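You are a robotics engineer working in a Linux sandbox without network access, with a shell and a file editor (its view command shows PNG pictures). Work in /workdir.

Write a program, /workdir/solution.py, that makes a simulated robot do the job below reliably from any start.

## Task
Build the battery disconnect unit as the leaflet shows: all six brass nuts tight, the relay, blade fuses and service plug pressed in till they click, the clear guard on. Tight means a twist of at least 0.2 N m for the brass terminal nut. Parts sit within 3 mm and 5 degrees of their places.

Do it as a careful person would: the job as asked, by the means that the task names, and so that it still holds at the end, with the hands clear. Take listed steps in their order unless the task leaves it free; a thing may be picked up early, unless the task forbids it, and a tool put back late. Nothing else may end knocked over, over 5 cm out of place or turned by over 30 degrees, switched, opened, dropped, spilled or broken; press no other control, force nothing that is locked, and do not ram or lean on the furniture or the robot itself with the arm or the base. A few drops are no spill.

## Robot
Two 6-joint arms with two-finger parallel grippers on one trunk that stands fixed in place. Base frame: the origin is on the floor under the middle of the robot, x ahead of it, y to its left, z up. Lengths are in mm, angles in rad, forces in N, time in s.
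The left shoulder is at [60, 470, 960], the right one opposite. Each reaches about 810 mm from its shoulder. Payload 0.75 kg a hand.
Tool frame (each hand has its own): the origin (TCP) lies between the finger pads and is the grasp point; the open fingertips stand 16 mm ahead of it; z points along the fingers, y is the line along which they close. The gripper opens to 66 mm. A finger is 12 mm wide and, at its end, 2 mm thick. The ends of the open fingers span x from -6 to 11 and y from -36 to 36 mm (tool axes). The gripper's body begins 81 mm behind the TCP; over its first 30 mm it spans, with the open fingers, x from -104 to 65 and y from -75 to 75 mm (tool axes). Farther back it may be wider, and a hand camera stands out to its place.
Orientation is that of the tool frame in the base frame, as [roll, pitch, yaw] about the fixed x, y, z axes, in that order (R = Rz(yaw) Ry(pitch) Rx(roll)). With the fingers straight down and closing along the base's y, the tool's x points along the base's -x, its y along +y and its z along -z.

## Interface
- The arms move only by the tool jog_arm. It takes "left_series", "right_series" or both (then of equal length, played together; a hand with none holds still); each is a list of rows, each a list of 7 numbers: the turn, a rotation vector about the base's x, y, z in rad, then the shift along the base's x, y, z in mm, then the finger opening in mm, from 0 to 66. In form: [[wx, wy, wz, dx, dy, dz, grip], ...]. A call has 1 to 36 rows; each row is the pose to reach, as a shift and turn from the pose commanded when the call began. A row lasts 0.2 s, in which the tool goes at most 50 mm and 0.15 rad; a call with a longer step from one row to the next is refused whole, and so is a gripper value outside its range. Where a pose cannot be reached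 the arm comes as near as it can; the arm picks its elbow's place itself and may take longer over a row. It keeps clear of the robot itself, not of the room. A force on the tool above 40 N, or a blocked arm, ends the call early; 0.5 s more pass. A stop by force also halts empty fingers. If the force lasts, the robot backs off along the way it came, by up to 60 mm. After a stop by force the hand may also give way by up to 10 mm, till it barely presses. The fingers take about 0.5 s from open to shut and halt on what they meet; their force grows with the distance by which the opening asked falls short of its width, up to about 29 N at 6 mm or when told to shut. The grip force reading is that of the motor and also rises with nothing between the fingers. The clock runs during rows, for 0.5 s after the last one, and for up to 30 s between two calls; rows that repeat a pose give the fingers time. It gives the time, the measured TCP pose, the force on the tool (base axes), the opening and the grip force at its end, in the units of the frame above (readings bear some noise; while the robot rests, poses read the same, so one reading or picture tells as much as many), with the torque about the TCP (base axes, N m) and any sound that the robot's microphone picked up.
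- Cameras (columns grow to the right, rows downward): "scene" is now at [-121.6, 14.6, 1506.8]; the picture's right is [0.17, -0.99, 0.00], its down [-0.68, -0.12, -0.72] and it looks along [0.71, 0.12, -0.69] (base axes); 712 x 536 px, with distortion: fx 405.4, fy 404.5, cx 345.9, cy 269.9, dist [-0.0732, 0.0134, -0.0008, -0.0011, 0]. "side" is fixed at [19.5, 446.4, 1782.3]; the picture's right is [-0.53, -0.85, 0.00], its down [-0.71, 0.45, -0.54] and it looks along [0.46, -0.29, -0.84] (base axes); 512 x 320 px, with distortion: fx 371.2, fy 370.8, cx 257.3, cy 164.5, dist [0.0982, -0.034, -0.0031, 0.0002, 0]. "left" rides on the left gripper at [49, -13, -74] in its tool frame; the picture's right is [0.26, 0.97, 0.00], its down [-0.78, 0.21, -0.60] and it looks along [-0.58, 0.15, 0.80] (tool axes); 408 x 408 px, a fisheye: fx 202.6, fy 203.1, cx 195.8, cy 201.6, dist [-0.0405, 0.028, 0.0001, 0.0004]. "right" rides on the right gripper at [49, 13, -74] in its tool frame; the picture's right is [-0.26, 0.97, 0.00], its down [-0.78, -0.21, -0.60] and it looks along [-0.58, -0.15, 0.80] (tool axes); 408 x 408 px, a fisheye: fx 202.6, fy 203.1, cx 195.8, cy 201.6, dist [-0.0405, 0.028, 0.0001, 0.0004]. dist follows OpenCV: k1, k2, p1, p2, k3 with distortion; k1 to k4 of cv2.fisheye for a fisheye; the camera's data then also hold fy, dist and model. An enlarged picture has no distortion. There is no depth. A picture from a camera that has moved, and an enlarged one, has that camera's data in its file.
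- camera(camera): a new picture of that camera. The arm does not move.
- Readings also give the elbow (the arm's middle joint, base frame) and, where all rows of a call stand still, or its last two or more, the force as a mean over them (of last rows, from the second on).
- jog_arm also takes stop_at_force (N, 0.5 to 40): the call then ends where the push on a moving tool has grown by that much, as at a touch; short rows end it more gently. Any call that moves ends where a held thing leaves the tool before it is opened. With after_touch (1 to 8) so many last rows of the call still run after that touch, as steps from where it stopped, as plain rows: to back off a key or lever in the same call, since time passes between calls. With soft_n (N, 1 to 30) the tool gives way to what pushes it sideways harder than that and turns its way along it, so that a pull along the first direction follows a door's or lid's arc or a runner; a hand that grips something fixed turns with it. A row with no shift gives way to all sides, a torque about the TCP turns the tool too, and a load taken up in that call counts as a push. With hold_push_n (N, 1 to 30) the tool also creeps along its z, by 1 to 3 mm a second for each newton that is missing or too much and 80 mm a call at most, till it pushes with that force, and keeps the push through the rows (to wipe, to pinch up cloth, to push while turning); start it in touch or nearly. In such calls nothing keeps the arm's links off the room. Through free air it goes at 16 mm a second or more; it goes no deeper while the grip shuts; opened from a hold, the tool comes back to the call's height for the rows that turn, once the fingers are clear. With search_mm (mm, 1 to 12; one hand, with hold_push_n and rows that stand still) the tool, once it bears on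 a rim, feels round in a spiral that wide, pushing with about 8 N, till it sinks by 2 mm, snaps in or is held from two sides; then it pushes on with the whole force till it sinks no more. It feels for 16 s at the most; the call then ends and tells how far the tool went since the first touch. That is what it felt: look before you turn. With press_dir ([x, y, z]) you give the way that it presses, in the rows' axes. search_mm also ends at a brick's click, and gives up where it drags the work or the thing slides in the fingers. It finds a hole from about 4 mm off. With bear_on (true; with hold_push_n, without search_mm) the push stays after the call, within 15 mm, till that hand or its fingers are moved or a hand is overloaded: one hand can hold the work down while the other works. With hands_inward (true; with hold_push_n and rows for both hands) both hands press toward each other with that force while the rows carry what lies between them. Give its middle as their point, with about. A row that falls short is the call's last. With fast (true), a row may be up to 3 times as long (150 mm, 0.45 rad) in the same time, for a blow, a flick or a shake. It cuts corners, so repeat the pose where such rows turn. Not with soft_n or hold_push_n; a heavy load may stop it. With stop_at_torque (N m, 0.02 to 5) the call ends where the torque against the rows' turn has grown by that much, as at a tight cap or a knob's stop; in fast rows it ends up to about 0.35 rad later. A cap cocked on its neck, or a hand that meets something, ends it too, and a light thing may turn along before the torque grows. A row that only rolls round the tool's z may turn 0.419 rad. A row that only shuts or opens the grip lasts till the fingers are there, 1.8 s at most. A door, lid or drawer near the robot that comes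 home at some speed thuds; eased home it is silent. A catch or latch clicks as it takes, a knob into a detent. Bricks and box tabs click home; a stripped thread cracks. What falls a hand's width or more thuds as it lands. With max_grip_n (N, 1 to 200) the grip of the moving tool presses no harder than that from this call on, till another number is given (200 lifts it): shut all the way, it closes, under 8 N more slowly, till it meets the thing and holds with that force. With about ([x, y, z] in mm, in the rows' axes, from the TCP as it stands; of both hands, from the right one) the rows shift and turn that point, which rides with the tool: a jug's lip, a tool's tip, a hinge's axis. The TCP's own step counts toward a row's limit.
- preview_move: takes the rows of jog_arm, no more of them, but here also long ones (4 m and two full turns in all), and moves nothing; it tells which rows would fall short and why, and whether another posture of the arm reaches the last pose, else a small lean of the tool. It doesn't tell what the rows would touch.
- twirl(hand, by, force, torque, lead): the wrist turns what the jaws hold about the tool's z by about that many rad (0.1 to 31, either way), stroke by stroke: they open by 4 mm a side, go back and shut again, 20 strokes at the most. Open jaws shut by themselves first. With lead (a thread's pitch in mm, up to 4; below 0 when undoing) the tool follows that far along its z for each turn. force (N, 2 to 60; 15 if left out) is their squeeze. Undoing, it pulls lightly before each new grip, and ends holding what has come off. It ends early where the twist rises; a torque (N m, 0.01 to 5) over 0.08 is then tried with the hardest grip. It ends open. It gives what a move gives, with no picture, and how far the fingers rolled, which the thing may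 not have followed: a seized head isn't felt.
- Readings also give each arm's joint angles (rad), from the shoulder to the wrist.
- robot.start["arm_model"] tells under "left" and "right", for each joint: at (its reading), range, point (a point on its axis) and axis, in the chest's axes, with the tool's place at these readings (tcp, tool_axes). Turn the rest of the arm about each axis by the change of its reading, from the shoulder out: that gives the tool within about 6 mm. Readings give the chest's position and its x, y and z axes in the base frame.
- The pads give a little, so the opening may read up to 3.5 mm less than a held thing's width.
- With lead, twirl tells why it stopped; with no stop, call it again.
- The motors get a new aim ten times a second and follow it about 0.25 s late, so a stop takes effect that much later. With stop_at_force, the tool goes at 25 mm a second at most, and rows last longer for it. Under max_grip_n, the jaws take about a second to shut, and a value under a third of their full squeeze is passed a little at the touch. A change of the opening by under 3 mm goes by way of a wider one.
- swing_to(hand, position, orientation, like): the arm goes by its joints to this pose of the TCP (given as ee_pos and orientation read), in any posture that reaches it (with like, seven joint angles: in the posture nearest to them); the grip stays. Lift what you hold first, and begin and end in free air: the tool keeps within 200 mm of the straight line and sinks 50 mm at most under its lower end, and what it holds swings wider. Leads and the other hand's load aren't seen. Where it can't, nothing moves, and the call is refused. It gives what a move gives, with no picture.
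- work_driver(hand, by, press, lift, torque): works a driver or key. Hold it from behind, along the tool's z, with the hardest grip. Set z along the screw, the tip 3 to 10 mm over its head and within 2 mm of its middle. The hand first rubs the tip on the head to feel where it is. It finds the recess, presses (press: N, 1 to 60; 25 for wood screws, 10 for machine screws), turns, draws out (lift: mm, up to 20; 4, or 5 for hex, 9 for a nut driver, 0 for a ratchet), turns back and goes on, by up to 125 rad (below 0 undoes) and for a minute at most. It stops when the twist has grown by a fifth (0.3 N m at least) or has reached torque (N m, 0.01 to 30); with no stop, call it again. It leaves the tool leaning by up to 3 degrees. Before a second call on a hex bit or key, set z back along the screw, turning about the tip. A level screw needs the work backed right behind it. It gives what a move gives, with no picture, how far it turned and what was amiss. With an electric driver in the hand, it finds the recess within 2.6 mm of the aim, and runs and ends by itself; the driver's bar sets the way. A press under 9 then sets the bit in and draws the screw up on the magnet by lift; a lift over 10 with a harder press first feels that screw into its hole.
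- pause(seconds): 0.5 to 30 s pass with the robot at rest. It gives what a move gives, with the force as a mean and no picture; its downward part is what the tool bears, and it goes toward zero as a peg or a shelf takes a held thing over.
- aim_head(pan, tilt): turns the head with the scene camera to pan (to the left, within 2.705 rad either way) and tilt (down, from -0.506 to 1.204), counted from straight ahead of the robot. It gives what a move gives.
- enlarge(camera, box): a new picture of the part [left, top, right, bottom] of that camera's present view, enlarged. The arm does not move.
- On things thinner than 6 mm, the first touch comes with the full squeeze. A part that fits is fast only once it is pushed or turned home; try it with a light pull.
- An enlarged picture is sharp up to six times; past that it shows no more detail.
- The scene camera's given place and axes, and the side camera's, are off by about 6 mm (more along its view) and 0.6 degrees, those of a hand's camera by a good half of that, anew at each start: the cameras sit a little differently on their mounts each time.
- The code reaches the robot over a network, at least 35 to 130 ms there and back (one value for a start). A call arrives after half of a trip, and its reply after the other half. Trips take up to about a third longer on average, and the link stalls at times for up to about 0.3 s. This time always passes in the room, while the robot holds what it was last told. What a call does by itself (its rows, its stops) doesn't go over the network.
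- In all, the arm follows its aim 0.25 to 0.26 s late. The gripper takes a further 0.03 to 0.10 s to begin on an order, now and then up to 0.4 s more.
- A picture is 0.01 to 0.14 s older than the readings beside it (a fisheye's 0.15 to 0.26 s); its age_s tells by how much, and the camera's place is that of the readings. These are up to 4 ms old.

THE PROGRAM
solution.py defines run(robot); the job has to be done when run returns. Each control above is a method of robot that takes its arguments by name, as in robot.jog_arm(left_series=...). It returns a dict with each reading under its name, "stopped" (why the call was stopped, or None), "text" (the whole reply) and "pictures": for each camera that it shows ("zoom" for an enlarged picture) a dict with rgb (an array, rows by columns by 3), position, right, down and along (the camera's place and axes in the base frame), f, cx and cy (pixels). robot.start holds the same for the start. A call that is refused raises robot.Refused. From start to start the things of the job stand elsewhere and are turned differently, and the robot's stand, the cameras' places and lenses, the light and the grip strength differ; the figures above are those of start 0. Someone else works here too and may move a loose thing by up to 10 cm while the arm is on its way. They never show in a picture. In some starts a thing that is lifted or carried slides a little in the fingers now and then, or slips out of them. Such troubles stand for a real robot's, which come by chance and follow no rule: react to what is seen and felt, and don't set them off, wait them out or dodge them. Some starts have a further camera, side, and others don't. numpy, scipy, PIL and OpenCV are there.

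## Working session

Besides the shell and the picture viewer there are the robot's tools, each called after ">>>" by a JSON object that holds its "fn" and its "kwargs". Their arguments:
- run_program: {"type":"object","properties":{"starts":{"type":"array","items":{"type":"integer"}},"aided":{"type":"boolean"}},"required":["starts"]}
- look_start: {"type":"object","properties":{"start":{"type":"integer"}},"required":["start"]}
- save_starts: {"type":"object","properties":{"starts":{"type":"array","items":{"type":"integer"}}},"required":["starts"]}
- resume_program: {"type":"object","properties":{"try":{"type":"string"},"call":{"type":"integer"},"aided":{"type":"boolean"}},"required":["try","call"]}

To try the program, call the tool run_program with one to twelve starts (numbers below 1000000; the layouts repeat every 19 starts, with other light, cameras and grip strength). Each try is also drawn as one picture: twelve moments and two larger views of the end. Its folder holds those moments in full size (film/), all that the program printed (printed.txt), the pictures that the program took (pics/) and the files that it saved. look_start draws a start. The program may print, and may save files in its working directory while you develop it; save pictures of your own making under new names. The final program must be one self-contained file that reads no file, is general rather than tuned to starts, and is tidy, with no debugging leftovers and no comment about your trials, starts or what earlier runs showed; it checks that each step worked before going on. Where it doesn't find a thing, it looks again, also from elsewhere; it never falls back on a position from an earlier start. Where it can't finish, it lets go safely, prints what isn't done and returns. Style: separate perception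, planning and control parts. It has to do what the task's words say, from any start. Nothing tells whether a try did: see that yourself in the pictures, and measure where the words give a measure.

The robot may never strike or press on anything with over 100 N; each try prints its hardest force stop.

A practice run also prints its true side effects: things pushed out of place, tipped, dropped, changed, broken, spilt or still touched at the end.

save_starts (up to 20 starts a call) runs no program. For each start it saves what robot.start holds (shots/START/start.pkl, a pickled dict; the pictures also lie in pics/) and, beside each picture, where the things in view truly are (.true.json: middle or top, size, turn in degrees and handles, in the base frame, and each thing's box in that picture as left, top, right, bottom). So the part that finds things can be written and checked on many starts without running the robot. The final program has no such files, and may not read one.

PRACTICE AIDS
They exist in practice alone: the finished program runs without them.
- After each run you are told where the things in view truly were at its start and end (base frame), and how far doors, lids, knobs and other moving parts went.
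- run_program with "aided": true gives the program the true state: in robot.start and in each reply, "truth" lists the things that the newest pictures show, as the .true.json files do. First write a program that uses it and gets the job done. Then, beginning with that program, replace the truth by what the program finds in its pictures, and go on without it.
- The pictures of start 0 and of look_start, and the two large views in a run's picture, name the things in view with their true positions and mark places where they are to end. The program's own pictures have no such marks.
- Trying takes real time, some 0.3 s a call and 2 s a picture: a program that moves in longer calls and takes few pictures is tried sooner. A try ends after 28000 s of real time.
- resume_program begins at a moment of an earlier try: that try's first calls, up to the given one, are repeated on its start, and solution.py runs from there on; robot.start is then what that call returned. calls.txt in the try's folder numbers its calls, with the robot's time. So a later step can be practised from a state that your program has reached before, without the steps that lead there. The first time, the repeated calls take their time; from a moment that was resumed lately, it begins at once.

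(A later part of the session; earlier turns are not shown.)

View /workdir/runs/049_start122/film.png

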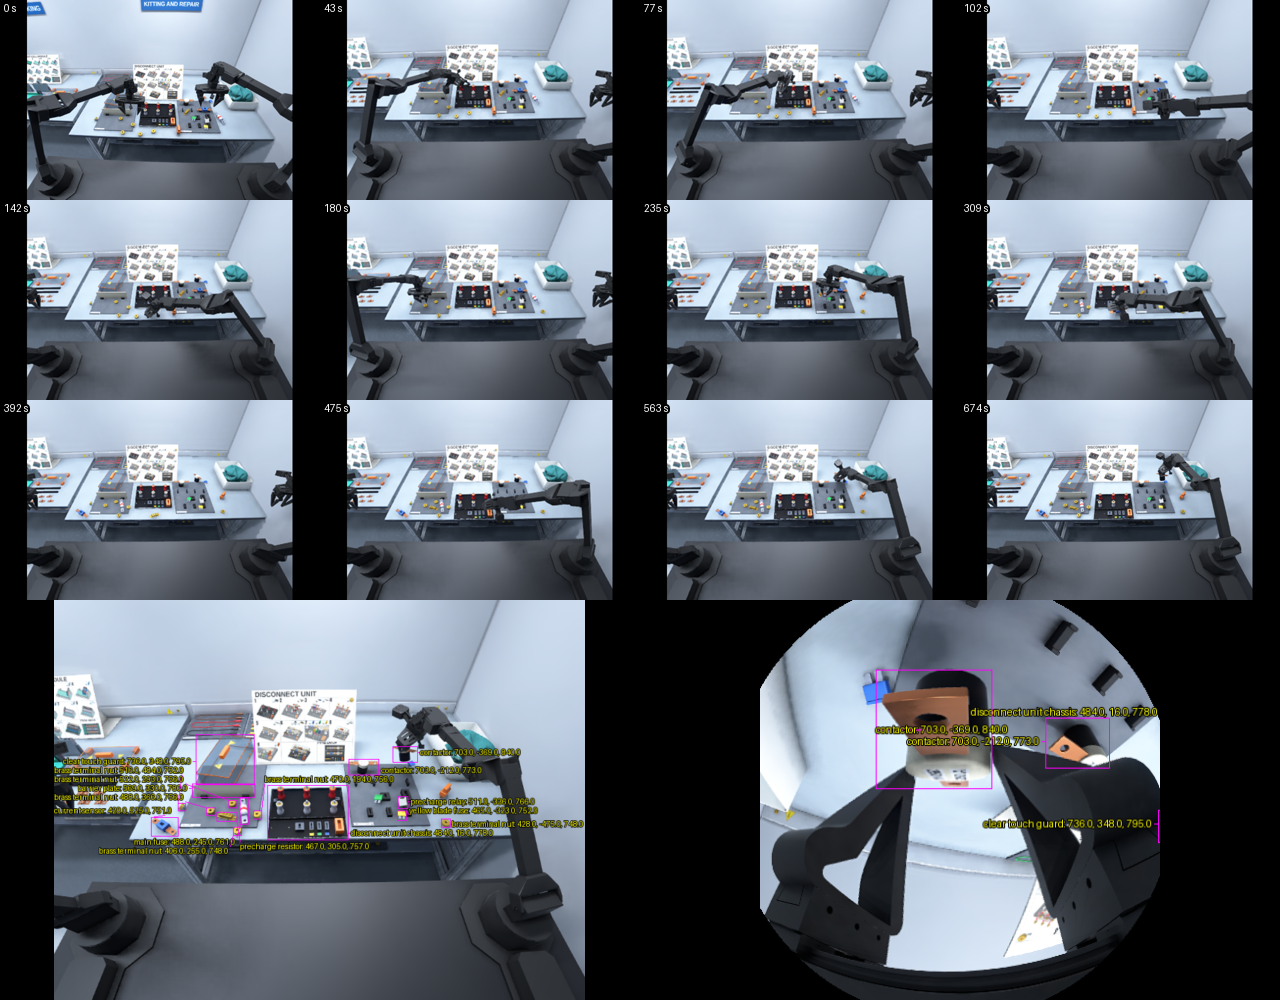

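```bash
cd /workdir; cat src/g_control.py src/j_skills.py
```

```text
from b_kinematics import *  # build: drop
from c_fitting import *  # build: drop
from d_models import *  # build: drop
from collections import namedtuple  # build: import

# ----------------------------------------------------------------------------
# Control: moving a soft arm to where it truly is wanted
# ----------------------------------------------------------------------------

WIDEST = 66.0
MOST_ROWS = 36
BENT = 1.1      # with the elbow straighter than this, friction reads as a force near the stop's limit when the arm draws in


# grasp: the thing's pose in the tool frame; width: the opening's reading; origin: the thing's pose before it was taken.
Held = namedtuple("Held", "thing grasp width origin")


class Trouble(Exception):
    """A step did not go as planned."""


class Lost(Trouble):
    """A thing is not where it was believed to be."""

    def __init__(self, thing, how="is not where it was"):
        super().__init__(f"the {thing.kind.name} {how}")
        self.thing = thing


class Link:
    """The calls to the robot, and its latest readings."""

    def __init__(self, robot):
        self.robot, self.readings, self.lenses = robot, robot.start, robot.start["pictures"]
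        self.arms, self.sounds = [], []
        self.calls = 0  # build: drop

    def call(self, name, **arguments):
        self.calls += 1  # build: drop
        try:
            reply = getattr(self.robot, name)(**arguments)
        except self.robot.Refused as refusal:
            raise Trouble(f"the robot refused {name}: {refusal}") from None
        self.sounds += [reply["heard"]] if reply.get("heard") else []
        if reply.get("heard") or reply.get("stopped") and "torque grew" not in reply["stopped"]:  # build: drop
            print("   !", self.calls, name, reply.get("heard"), reply.get("stopped"))  # build: drop
        if "left_ee_pos" in reply:
            self.readings = reply
        return reply

    def shot(self, camera, bounds=None):
        if bounds is None:
            return self.call("camera", camera=camera)["pictures"][camera]
        return self.call("enlarge", camera=camera, box=[int(round(b)) for b in bounds])["pictures"]["zoom"]

    def tool(self, side):
        R = Rotation.from_euler("xyz", self.readings[side + "_orientation"]).as_matrix()
        return make_pose(R, self.readings[side + "_ee_pos"])


class Arm:
    """One arm. A joint rests short of its command by its friction and load, so commands lead the joints' way by that much."""

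    STIFFNESS = 1e3 * np.array([120.0, 165.0, 220.0, 100.0, 100.0, 100.0])        # N mm for each rad

    def __init__(self, link, side):
        self.link, self.side, self.chain = link, side, Chain(side)
        camera = inverse(link.tool(side)) @ Picture.stated_pose(link.lenses[side])
        self.model = Calibration(self.chain, camera)
        self.command = None
        self.way = np.ones(6)      # +1 or -1: the way in which each joint last moved
        self.opening = WIDEST
        self.held = None
        link.arms.append(self)

    def joints(self):
        return self.chain.solve(self.link.tool(self.side))

    def pose(self):
        return self.model.pose(self.joints())

    def eye(self):
        return self.pose() @ self.model.mount()

    def bodies(self, q=None, opening=None):
        """The upper arm, the forearm, the palm and the two fingers."""
        upper, fore, tool = self.model.links(self.joints() if q is None else q)
        return [Body(UPPER_ARM_SHAPE, upper), Body(FOREARM_SHAPE, fore)] + hand_bodies(self.side, tool, self.width() if opening is None else opening)

    def width(self):
        return self.link.readings[self.side + "_gripper_width"]

    def force(self):
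        return np.array(self.link.readings[self.side + "_ft_force"])

    def give(self, q, force, torque=(0, 0, 0)):
        """How far the joints give way when the tool exerts this force (N) and torque (N mm)."""
        return self.chain.jacobian(q).T @ np.r_[force, torque] / self.STIFFNESS

    def lead(self, q, way):
        upper, fore, tool = self.chain.links(q)
        out = np.array([math.cos(q[0]), self.chain.sign * math.sin(q[0]), 0])
        wrist, forearm, hand = (fore[:3, 3] - upper[:3, 3]) @ out / 100, FOREARM * fore[:3, 2] @ out / 100, WRIST_TO_TOOL * tool[:3, 2] @ out / 100
        sag = np.array([0, 0.55 - 5.37 * wrist, -1.9 - 1.74 * (forearm + 0.3 * hand), 0, -hand, 0])
        friction = np.array([2.4, 7.4 + 2.69 * wrist, 7.2, 2.5, 3.6, 2.8])
        load = self.give(q, UP * (self.held.thing.kind.weight if self.held else 0))
        return 1e-3 * (sag + way * friction) + load + 0.45 * way * np.abs(load)

    def resync(self):
        """Makes the commanded pose known, as it is neither at the start nor after a stop of either arm."""
        self.command = self.joints() + self.lead(self.joints(), 0)
        T = self.chain.pose(self.command)
        self.link.call("swing_to", hand=self.side, position=T[:3, 3].tolist(),
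                       orientation=Rotation.from_matrix(T[:3, :3]).as_euler("xyz").tolist())

    def send(self, commands, opening=None, **options):
        """Commands these joint angles, a row each; a step that is too long for a row is cut up. Tells why it was stopped, if it was."""
        self.opening = self.opening if opening is None else float(np.clip(opening, 0, WIDEST))
        steps = [self.command]
        for command in np.clip(commands, JOINT_RANGE[:, 0] + 0.005, JOINT_RANGE[:, 1] - 0.005):
            step = self.chain.jacobian((steps[-1] + command) / 2) @ (command - steps[-1])
            count = int(max(norm(step[:3]) / 44, norm(step[3:]) / (0.138 if norm((command - steps[-1])[:5]) > 1e-9 else 0.41))) + 1
            steps += list(np.linspace(steps[-1], command, count + 1)[1:])
        return play({self: steps[1:]}, **options)

    def rows(self, commands):
        origin = self.chain.pose(self.command)
        return [np.roll(difference(self.chain.pose(q), origin), 3).tolist() + [self.opening] for q in commands]

    def mind_held(self, stop):
        """After a call: keeps track of the thing in the hand."""
        thing = self.held.thing
        thing.pose = self.pose() @ self.held.grasp
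        if self.width() < self.held.width - 4 or stop and f"({self.side} hand): the held thing left" in stop:
            self.held = None
            raise Lost(thing, f"slipped from the {self.side} hand")

    def commands_for(self, targets):
        """The commands under which the joints pass through these angles."""
        commands, farthest = [], self.joints()
        for target in targets:
            moves = ((target - farthest) * self.way > 0) | (np.abs(target - farthest) > 0.0015)
            self.way = np.where(moves, np.where(target > farthest, 1.0, -1.0), self.way)
            farthest = np.where(moves, target, farthest)
            commands.append(target + self.lead(target, self.way))
        return np.array(commands)

    def follow(self, targets, opening=None, **options):
        """Passes through these joint angles, a row each, and comes to rest. Tells why it was stopped, if it was."""
        return self.send(self.commands_for(list(targets) + [targets[-1]]), opening, **options)

    def paced(self, waypoints, speed):
        """Joint angles, one set for each row, along waypoints at up to speed (mm/s), with a soft start and end."""
        points = np.array([self.joints()] + list(waypoints))
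        steps = [self.chain.jacobian((a + b) / 2) @ (b - a) for a, b in zip(points, points[1:])]
        speeds = np.minimum(speed, 25 + 350 * np.maximum(0, (points[1:, 2] + points[:-1, 2]) / 2 - 0.82))
        time = np.r_[0, np.cumsum([max(norm(s[:3]), 300 * norm(s[3:]), 1e-6) for s in steps] / speeds)]
        count = int(time[-1] / 0.2) + 2
        pace = np.minimum(1, np.minimum(np.arange(count) + 1, np.arange(count)[::-1] + 1) / 2)
        return list(np.array([np.interp(np.cumsum(pace) / pace.sum() * time[-1], time, column) for column in points.T]).T)

    def glide(self, waypoints, speed=190.0, opening=None):
        """Goes through joint waypoints in free air. Friction alone may stop a stretched arm, which then goes on more slowly."""
        waypoints = np.array(waypoints)
        for attempt in range(7):
            stop = self.follow(self.paced(waypoints, speed), opening)
            if not stop:
                return self.confirm(self.model.pose(waypoints[-1]), 12.0)
            if attempt > 1 and self.joints()[2] > BENT + 0.3:
                break
            waypoints, speed = waypoints[np.abs(waypoints - self.joints()).sum(1).argmin():], 20 if attempt % 2 else 10
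            if attempt and self.joints()[2] < BENT + 0.15 and waypoints[:, 2].max() > self.joints()[2] + 0.05:
                self._bend_elbow()
                waypoints = waypoints[np.argmax(np.r_[waypoints[:-1, 2] > self.joints()[2], True]):]
        raise Trouble(f"the {self.side} arm was stopped: {stop}")

    def _bend_elbow(self):
        """Lifts by the shoulder while the elbow opens, then bends the elbow while the shoulder sinks: so their friction cancels in the reading."""
        for step in ((-0.19, -0.05), (0.03, 0.25)):
            if self.follow(np.linspace(self.joints(), self.joints() + (0, *step, 0, -sum(step), 0), 8)[1:]):
                break

    def line(self, *poses):
        """Joint waypoints along straight lines from where the tool is through poses."""
        waypoints, last = [], self.pose()
        for T in poses:
            step = difference(T, last)
            count = int(max(norm(step[:3]) / 5, norm(step[3:]) / 0.05)) + 1
            waypoints += [nudge(last, step * (k + 1) / count) for k in range(count)]
            last = T
        return list(self.model.solve(np.array(waypoints)))

    def approach(self, T, start):
        """Comes to T along the fingers, from so far back. Each command lands with an error of its own, so after a bad one it comes again."""
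        aim = T
        for back in (start, 12, 12):
            self.glide(self.line(aim @ shift(z=-back), aim), 40)
            miss = difference(T, self.pose())
            if norm(miss[:3]) < 2.4:
                break
            aim = nudge(aim, 0.5 * miss)
        self.confirm(T, 5.0)

    def near(self, T, within):
        return norm(difference(T, self.pose())[:3]) < within

    def confirm(self, T, within):
        if not self.near(T, within):
            raise Trouble(f"the {self.side} hand did not get to where it was sent")

    def press(self, T, force):
        """Goes on to the pose T, and bears down there with this force."""
        commands = list(self.commands_for(self.paced(self.line(T), 15)))
        push = self.give(self.model.solve(T), -force * UP)
        return self.send(commands + [commands[-1] + share * push for share in np.r_[np.linspace(0, 1, int(force / 2.5) + 2)[1:], 1]])

    def ease(self, q=None):
        """Takes the push off the joints, so that they stay where they are, or creep toward q."""
        q = self.joints() if q is None else q
        self.send([q + self.lead(q, 0)])

    def grip(self, opening, **options):
        """Moves only the fingers."""
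        self.send([self.command], opening, **options)


def play(commands, **options):
    """Sends each arm its joint commands, as many for one as for the other. Tells why they were stopped, if they were."""
    link = next(iter(commands)).link
    for first in range(0, max(map(len, commands.values())), MOST_ROWS):
        batches = {arm: steps[first:first + MOST_ROWS] for arm, steps in commands.items()}
        stop = link.call("jog_arm", **{arm.side + "_series": arm.rows(batch) for arm, batch in batches.items()}, **options)["stopped"]
        for arm, batch in batches.items():
            arm.command = batch[-1]
        for arm in link.arms if stop else ():
            arm.resync()
        for arm in (arm for arm in batches if arm.held):
            arm.mind_held(stop)
        if stop:
            return stop
    return None
from i_planning import *  # build: drop

# ----------------------------------------------------------------------------
# Control: the skills
# ----------------------------------------------------------------------------

TWIST = 0.24        # a nut is turned till it resists with this torque (N m)
USUAL_TURNS = 6.3   # from the tip of its stud to where a nut bears
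DRAG_FORCE = 7.0    # what the fingertips bear on a thing with to slide it (N)
TOW_FORCE = 7.0     # what each hand pulls with to slide the chassis (N)


class Worker:
    """The robot at its bench."""

    def __init__(self, robot):
        self.link, self.world = Link(robot), World()
        self.arms = [Arm(self.link, side) for side in SIDES]
        self.eyes, self.planner = Eyes(self.link, self.world, self.arms), Planner(self.world, self.arms)

    def say(self, *words):  # build: drop
        print(f"[{self.link.calls} {self.link.readings['clock']:.0f}s c{__import__('time').process_time():.0f} f{__import__('rig')._n[0]}]", *words)  # build: drop

    # Getting about

    @staticmethod
    def rest_posture(arm):
        return arm.chain.solve(make_pose(tool_axes(0, 0, math.pi), (270, -610 * arm.chain.sign, 1020)))

    def clear_view(self):
        """Takes both arms out of the head's view, before anything is known of the bench."""
        for arm in self.arms:
            arm.resync()
        for arm in self.arms:
            arm.glide([self.planner.lifted(arm, arm.joints(), 1020), self.rest_posture(arm)])

    def travel(self, arm, q, opening=None):
        opening = arm.opening if opening is None else opening
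        arm.glide(self.planner.route(arm, q, max(opening, arm.width()), arm.held), 120 if arm.held else 190, opening)

    def park(self, arm):
        if np.abs(arm.joints() - self.rest_posture(arm)).max() > 0.1:
            self.travel(arm, self.rest_posture(arm))

    def make_way(self, arm=None):
        for other in self.arms:
            if other is not arm:
                self.park(other)

    def hover(self, arm, T, opening):
        """Brings the hand to just short of the pose T, with the other arm out of the way. Gives the arm."""
        self.make_way(arm)
        self.travel(arm, arm.model.solve(backed(T)), opening)
        return arm

    def back_off(self, arm, upward=False):
        """Draws the hand back along its fingers, or straight up, as far as the arm allows."""
        T = arm.pose()
        poses = np.array([shift(z=LIFT * share) @ T if upward else backed(T, HOVER * share) for share in np.linspace(1, 0.3, 8)])
        arm.glide(arm.line(poses[np.argmax(np.r_[joint_slack(arm.model.solve(poses[:-1])) > -0.05, True])]), 60)

    def calibrate(self, arm, views=9):
        """Looks at the chassis from the postures in which the arm's model is least sure."""
        lookouts = self.planner.lookouts(arm, apply(self.world.chassis.pose, (0, 0, 40)))
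        for _ in range(2 * views):
            if len(arm.model.sightings) >= views or not lookouts:
                break
< truncated lines 311-341 >
...ening)
        self.say("take", thing.kind.name, arm.side, "off %.1f %.1f tilt %.0f up %.1f" % (far, turn / DEG, 180 - tilt_of(T) / DEG, (T - thing.pose @ move.pick)[2, 3]))  # build: drop
        if far > 4 or turn > 9 * DEG or joint_slack(arm.model.solve(T)) < -0.005:
            return False
        arm.approach(T, HOVER - 10)
        found = inverse(arm.pose()) @ thing.pose
        print("   at grasp", difference(arm.pose(), T) * [1, 1, 1, 57, 57, 57], end=" ")  # build: drop
        arm.grip(0)
        print("width", arm.width(), move.width, self.link.readings[arm.side + "_finger_force"])  # build: drop
        skewed = not np.allclose(move.pick, move.hold)
        if not -5 < arm.width() - move.width < 3 + 8 * skewed:
            raise Trouble(f"the fingers did not close on the {thing.kind.name}")
        centre = apply(found @ move.hold, PINCH)
        centred = shift(y=-centre[1]) @ found
        arm.held = Held(thing, turned_about(centred, rotation_between((found @ move.hold)[:3, 1], Y_AXIS), centre * (1, 0, 1)), arm.width() - 8 * skewed, thing.pose)
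        self.lift(arm)
        if not self.eyes.see_held(arm, [centred, blend(centred, arm.held.grasp, 0.5)] * skewed):
            raise Trouble(f"the {thing.kind.name} is not in the hand as it should be")
        return True

    def lift(self, arm):
        """Lifts the thing just taken. If the shoulder can't do that so far out, the thing is first drawn nearer along the ground."""
        for _ in range(4):
            T = arm.pose()
            if shoulder_load(arm.joints(), arm.held.thing.kind.weight) < SURE_LIFT:
                break
            arm.follow(arm.paced(arm.line(shift(z=14) @ T), 12))
            self.say("test lift %.2f" % shoulder_load(arm.joints(), arm.held.thing.kind.weight), (arm.pose() - T)[:3, 3], arm.force())  # build: drop
            if (arm.pose() - T)[2, 3] > 9:
                break
            arm.follow(arm.paced(arm.line(shift(*20 * unit((arm.chain.shoulder - T[:3, 3]) * (1, 1, 0)) + 4 * UP) @ T), 6))
            self.say("drawn", (arm.pose() - T)[:3, 3], arm.force())  # build: drop
        self.back_off(arm, upward=True)

    def let_go(self, arm):
        arm.held = None
        arm.grip(arm.width() + 9)
        self.back_off(arm)

    def set_down(self, arm, pose):
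        """Puts the held thing on the bench."""
        thing = arm.held.thing
        self.travel(arm, arm.model.solve(shift(z=25) @ pose @ inverse(arm.held.grasp)))
        self.eyes.see_held(arm)
        T = self.planner.off_the_ground(thing, shift(z=-0.8) @ pose @ inverse(arm.held.grasp), arm.width() + 5)
        arm.glide(arm.line(shift(z=15) @ T, T), 30)
        self.let_go(arm)
        if not (self.eyes.see_left(arm, thing) or self.eyes.inspect(thing, arm)):
            raise Lost(thing, "is not where it was set down")

    def draw_out(self, thing):
        """Measures from near a thing that seems to offer no hold. If it truly has none, the shut fingertips bear on it and slide it free."""
        drag = self.planner.drag(thing)
        if not self.eyes.inspect(thing, self.hover(drag.arm, drag.tool, 30) if drag else self.look_from_near(thing.middle())):
            raise Lost(thing)
        drag = self.planner.drag(thing)
        if drag:
            arm = self.hover(drag.arm, drag.tool, 0)
            self.say("drag", thing.kind.name, arm.side, drag.way, "tilt %.0f" % (180 - tilt_of(drag.tool) / DEG), arm.model.solve(drag.tool))  # build: drop
            arm.approach(shift(z=4) @ drag.tool, HOVER - 10)
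            arm.press(drag.tool, DRAG_FORCE)
            print("   pressed", (arm.pose() - drag.tool)[:3, 3], arm.force())  # build: drop
            postures = arm.model.solve(np.array([shift(*drag.way * share) @ drag.tool for share in np.r_[np.linspace(0, 1, 20), 1]]))
            arm.send(arm.commands_for(postures) + [arm.give(q, DRAG_FORCE * (0.5 * unit(drag.way) - UP)) for q in postures])
            print("   dragged", (arm.pose() - drag.tool)[:3, 3], arm.force())  # build: drop
            thing.pose = shift(*(arm.pose() - drag.tool)[:2, 3]) @ thing.pose
            self.back_off(arm)
            arm.grip(WIDEST / 2)
            if not (self.eyes.see_left(arm, thing) or self.eyes.inspect(thing, arm)):
                raise Lost(thing, "did not follow the fingers")

    # Fitting

    def aim(self, arm, goal, place):
        """Brings the held thing just over its goal on the chassis. Gives the chassis' pose as the arm's model sees it."""
        chassis, over = self.world.chassis.pose, shift(z=place.depth + 5) @ goal
        if not self.eyes.see_held(arm):
            raise Trouble(f"the {place.name} is not in the hand as it should be")
        for _ in range(3):
            T = chassis @ over @ inverse(arm.held.grasp)
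            arm.glide(arm.line(T), 30)
            arm.confirm(T, 9.0)
            chassis = self.eyes.see_seat(arm, apply(chassis @ goal, place.sights))
            change = difference(chassis @ over @ inverse(arm.held.grasp), T)
            print("   aim", change * [1, 1, 1, 57, 57, 57], difference(chassis, self.world.chassis.pose)[:3])  # build: drop
            if norm(change[:3]) < 1.5 and norm(change[3:]) < 1.5 * DEG:
                break
        return chassis

    @staticmethod
    def height_over(arm, pose):
        return (arm.held.thing.pose - pose)[2, 3]

    def enter(self, arm, chassis, goal, place):
        """Lowers the held thing onto its place, a little aside at each new attempt. Tells whether it went in."""
        height = functools.partial(self.height_over, arm, chassis @ goal)
        for k in range(6):
            aside = shift(*0.55 * math.sqrt(k) * np.array([math.cos(2.4 * k), math.sin(2.4 * k)]))
            above, below = (chassis @ aside @ shift(z=place.depth + z) @ goal @ inverse(arm.held.grasp) for z in (4.5, -place.entered - 3.5))
            if k:
                arm.follow(arm.paced(arm.line(above), 12))
                print("   lifted %.1f" % (height() - place.depth), arm.force())  # build: drop
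                if place.kind is NUT and height() < place.depth + 1.2:      # the thread has taken it
                    arm.ease()
                    return True
            arm.follow(arm.paced(arm.line(above, below), 12))
            print("   enter", k, place.depth, difference(inverse(chassis) @ arm.held.thing.pose, goal) * [1, 1, 1, 57, 57, 57], arm.force())  # build: drop
            if height() < place.depth - place.entered + 0.25 * min(k, 3):
                return True
        return False

    def push_home(self, arm, chassis, goal, place):
        """Takes the held thing down to its goal, and presses it there till it clicks, if it is one that does. Tells whether it got there."""
        for force in (0, 6, 12, 17, 22, 27) if place.clicks else () if place.kind is NUT else (2, 8):
            stop = arm.press(chassis @ goal @ inverse(arm.held.grasp), force)
            print("   press", force, difference(inverse(chassis) @ arm.held.thing.pose, goal) * [1, 1, 1, 57, 57, 57], arm.force(), self.link.sounds)  # build: drop
            if stop or "snap" in self.link.sounds or not place.clicks and self.height_over(arm, chassis @ goal) < 2.4:
                break
        return place.kind is NUT or self.height_over(arm, chassis @ goal) < 3.2 or "snap" in self.link.sounds

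    def seat(self, arm, goal, place):
        """Puts the held thing into its place, at the pose goal on the chassis, and lets go of it."""
        thing = arm.held.thing
        for _ in range(4):
            over = self.world.chassis.pose @ shift(z=place.depth + 16) @ goal
            self.travel(arm, arm.model.solve(over @ inverse(arm.held.grasp)))
            chassis = self.aim(arm, goal, place)
            self.link.sounds.clear()
            entered = self.enter(arm, chassis, goal, place)
            if entered and self.push_home(arm, chassis, goal, place):
                break
            arm.glide(arm.line(shift(z=(over - thing.pose)[2, 3]) @ arm.pose()), 30)
            if place.kind is RELAY and not entered:     # from above, it doesn't show which way its blades run
                arm.held, thing.pose = arm.held._replace(grasp=arm.held.grasp @ QUARTER_TURN), thing.pose @ QUARTER_TURN
                cost, goal = self.planner.goal_as_held(arm, place)
                if cost == np.inf:
                    raise Trouble("the relay has to be taken anew, to go in a quarter turn round")
        else:
            raise Trouble(f"the {place.name} did not go in")
        pinch = apply(inverse(arm.held.grasp), PINCH)
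        arm.ease()
        self.let_go(arm)
        if place.clicks and "snap" in self.link.sounds:
            thing.pose = self.world.chassis.pose @ goal
        else:
            seen = self.eyes.see_left(arm, thing)
            off, lean = apply(inverse(chassis) @ thing.pose, pinch) - apply(goal, pinch), tilt_of(inverse(chassis @ goal) @ thing.pose)
            self.say("seated", place.name, seen, off, "lean %.1f" % (lean / DEG), self.link.sounds)  # build: drop
            if not seen:
                raise Lost(thing, "is not where it was left")
            if place.kind is NUT and off[2] < -1.5:
                thing.pose = NUT.look_alikes(thing.pose)[0]
                raise Trouble(f"the {place.name} is upside down")
            if norm(off[:2]) > 3.0 or off[2] > (place.depth - 0.3 if place.kind is NUT else 2.6) or lean > 5 * DEG:
                raise Trouble(f"the {place.name} does not sit in its place")
        thing.place = place

    def screw(self, nut):
        """Turns a nut that sits on its stud, stroke by stroke, till it is tight."""
        end = (self.world.chassis.pose @ nut.place.pose)[:3, 3]
        arm, poses = self.planner.strokes(nut, end)
        self.make_way(arm)
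        self.travel(arm, arm.model.solve(backed(shift(*nut.pose[:3, 3]) @ poses[0], 32)), NUT_OPENING)
        if not self.eyes.see_left(arm, nut):
            nut.place = None
            raise Lost(nut, "is no longer on its stud")
        centre, upright = nut.pose[:3, 3].copy(), poses[0, 2, 2] < -0.999
        self.say("strokes", arm.side, len(poses), "tilt %.0f" % (180 - tilt_of(poses[0]) / DEG), centre - end)  # build: drop
        turns, firmness, drop = 0.0, 0, PITCH * STROKE_STEP / 360
        while firmness < 3 and turns < 1.4 * USUAL_TURNS:
            free, wary = int((centre[2] - end[2] - 1.7) / drop), firmness > 0 or turns > 1.2 * USUAL_TURNS
            brisk = upright and free > 8 and not wary
            steps = min(len(poses), free if brisk else 7 if wary else MOST_ROWS - 1) - 1
            resistance = self._stroke(arm, shift(*centre) @ poses @ shift(PINCH[0] * brisk), steps, brisk, wary)
            firmness = firmness + resistance if resistance else 0
            turns += steps * STROKE_STEP / 360
            centre[2] = max(centre[2] - drop * steps, end[2])
            nut.pose = make_pose(nut.pose[:3, :3], centre)
        self.back_off(arm)
        nut.pose = make_pose(nut.pose[:3, :3], np.r_[centre[:2], end[2]])
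        seen, name = self.eyes.see_left(arm, nut), nut.place.name
        self.say("screwed %.1f turns" % turns, firmness, seen, nut.pose[:3, 3] - end)  # build: drop
        height = nut.pose[2, 3] - end[2]
        if height < nut.place.depth - 2:
            nut.pose = make_pose(nut.pose[:3, :3], end + height * UP)
        else:
            nut.place = None
        if firmness < 3 or not seen or height > 2.5:
            raise Trouble(f"the {name} did not get tight")

    def _stroke(self, arm, poses, steps, brisk, wary):
        """Turns the nut by so many steps along these poses of the tool: if brisk by the wrist alone, if wary slowly, so that the
        twist shows before the fingers slip. Tells how it resisted: 2 if the twist grew, 1 if the fingers rolled round it, else 0."""
        postures = arm.model.solve(poses)
        back = np.abs(postures[:, 5] - arm.joints()[5]).argmin()
        if back and arm.follow(postures[back::-1]):
            raise Trouble("the fingers caught on the nut")
        for attempt in range(4):
            if not arm.near(poses[0], 3.0):
                arm.approach(poses[0], 8)
            if brisk:
                arm.ease(None if attempt else postures[0])
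            if arm.near(poses[0], 3.0):
                break
        arm.confirm(poses[0], 4.0)
        arm.grip(0)
        width, pinch = arm.width(), apply(poses[0], PINCH)  # build: drop
        if arm.width() < 20:
            raise Trouble("the fingers missed the nut")
        rows = np.vstack([np.linspace(a, b, 4 if wary else 2)[1:] for a, b in zip(postures[:steps], postures[1:])] + [postures[steps]])
        stop = arm.send([np.r_[arm.command[:5], postures[steps, 5]]] if brisk else arm.commands_for(rows), stop_at_torque=TWIST)
        rolled = not brisk and norm((apply(arm.pose(), PINCH) - apply(poses[0], PINCH))[:2]) > 4.5
        print("   stroke", "brisk" if brisk else "wary" if wary else "plain", attempt, "%.0f/%.0f" % (abs(arm.joints()[5] - postures[0, 5]) / DEG, steps * 7.5), width, arm.width(), bool(stop), arm.force(), apply(arm.pose(), PINCH) - pinch) if stop or wary or rolled or steps > 20 else None  # build: drop
        arm.grip(NUT_OPENING)
        if stop and "torque grew" not in stop:
            raise Trouble(f"the {arm.side} arm was stopped: {stop}")
        if brisk and not stop:
            arm.send([np.r_[arm.command[:5], postures[0, 5]]])
        return 2 if stop else int(rolled)

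    def tow(self, goal):
        """Slides the chassis to the pose goal, with a hand on a post at either side."""
        (cost, tools), way = self.planner.tow_holds(goal), (goal - self.world.chassis.pose)[:3, 3]
        if cost == np.inf:
            raise Trouble("the hands can't get hold of the chassis")
        for arm, T in zip(self.arms, tools):
            self.travel(arm, arm.model.solve(backed(T)), 36)
            arm.approach(T, HOVER - 10)
            arm.grip(0)
            self.say("tow grip", arm.width(), arm.joints()[2])  # build: drop
            if not 14 < arm.width() < 27:
                raise Trouble("the fingers did not close on a post")
        shares, commands = np.r_[0, 0, np.linspace(0, 1, int(norm(way) / 3) + 2), 1], {}
        for arm in self.arms:
            postures = arm.model.solve(np.array([shift(*way * share) @ arm.pose() for share in shares]))
            commands[arm] = arm.commands_for(postures) + [arm.give(q, TOW_FORCE * min(1, k / 3) * unit(way)) for k, q in enumerate(postures)]
        play(commands)
        gone = np.mean([(arm.pose() - T)[:3, 3] for arm, T in zip(self.arms, tools)], 0)
        self.say("towed", way, gone, [arm.force() for arm in self.arms])  # build: drop
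        self.world.move_chassis(shift(*gone[:2]) @ self.world.chassis.pose)
        for arm in self.arms:
            arm.ease()
            arm.grip(36)
        for arm in self.arms:
            self.back_off(arm)
        self.make_way()
        self.eyes.see_chassis(4.0)
```

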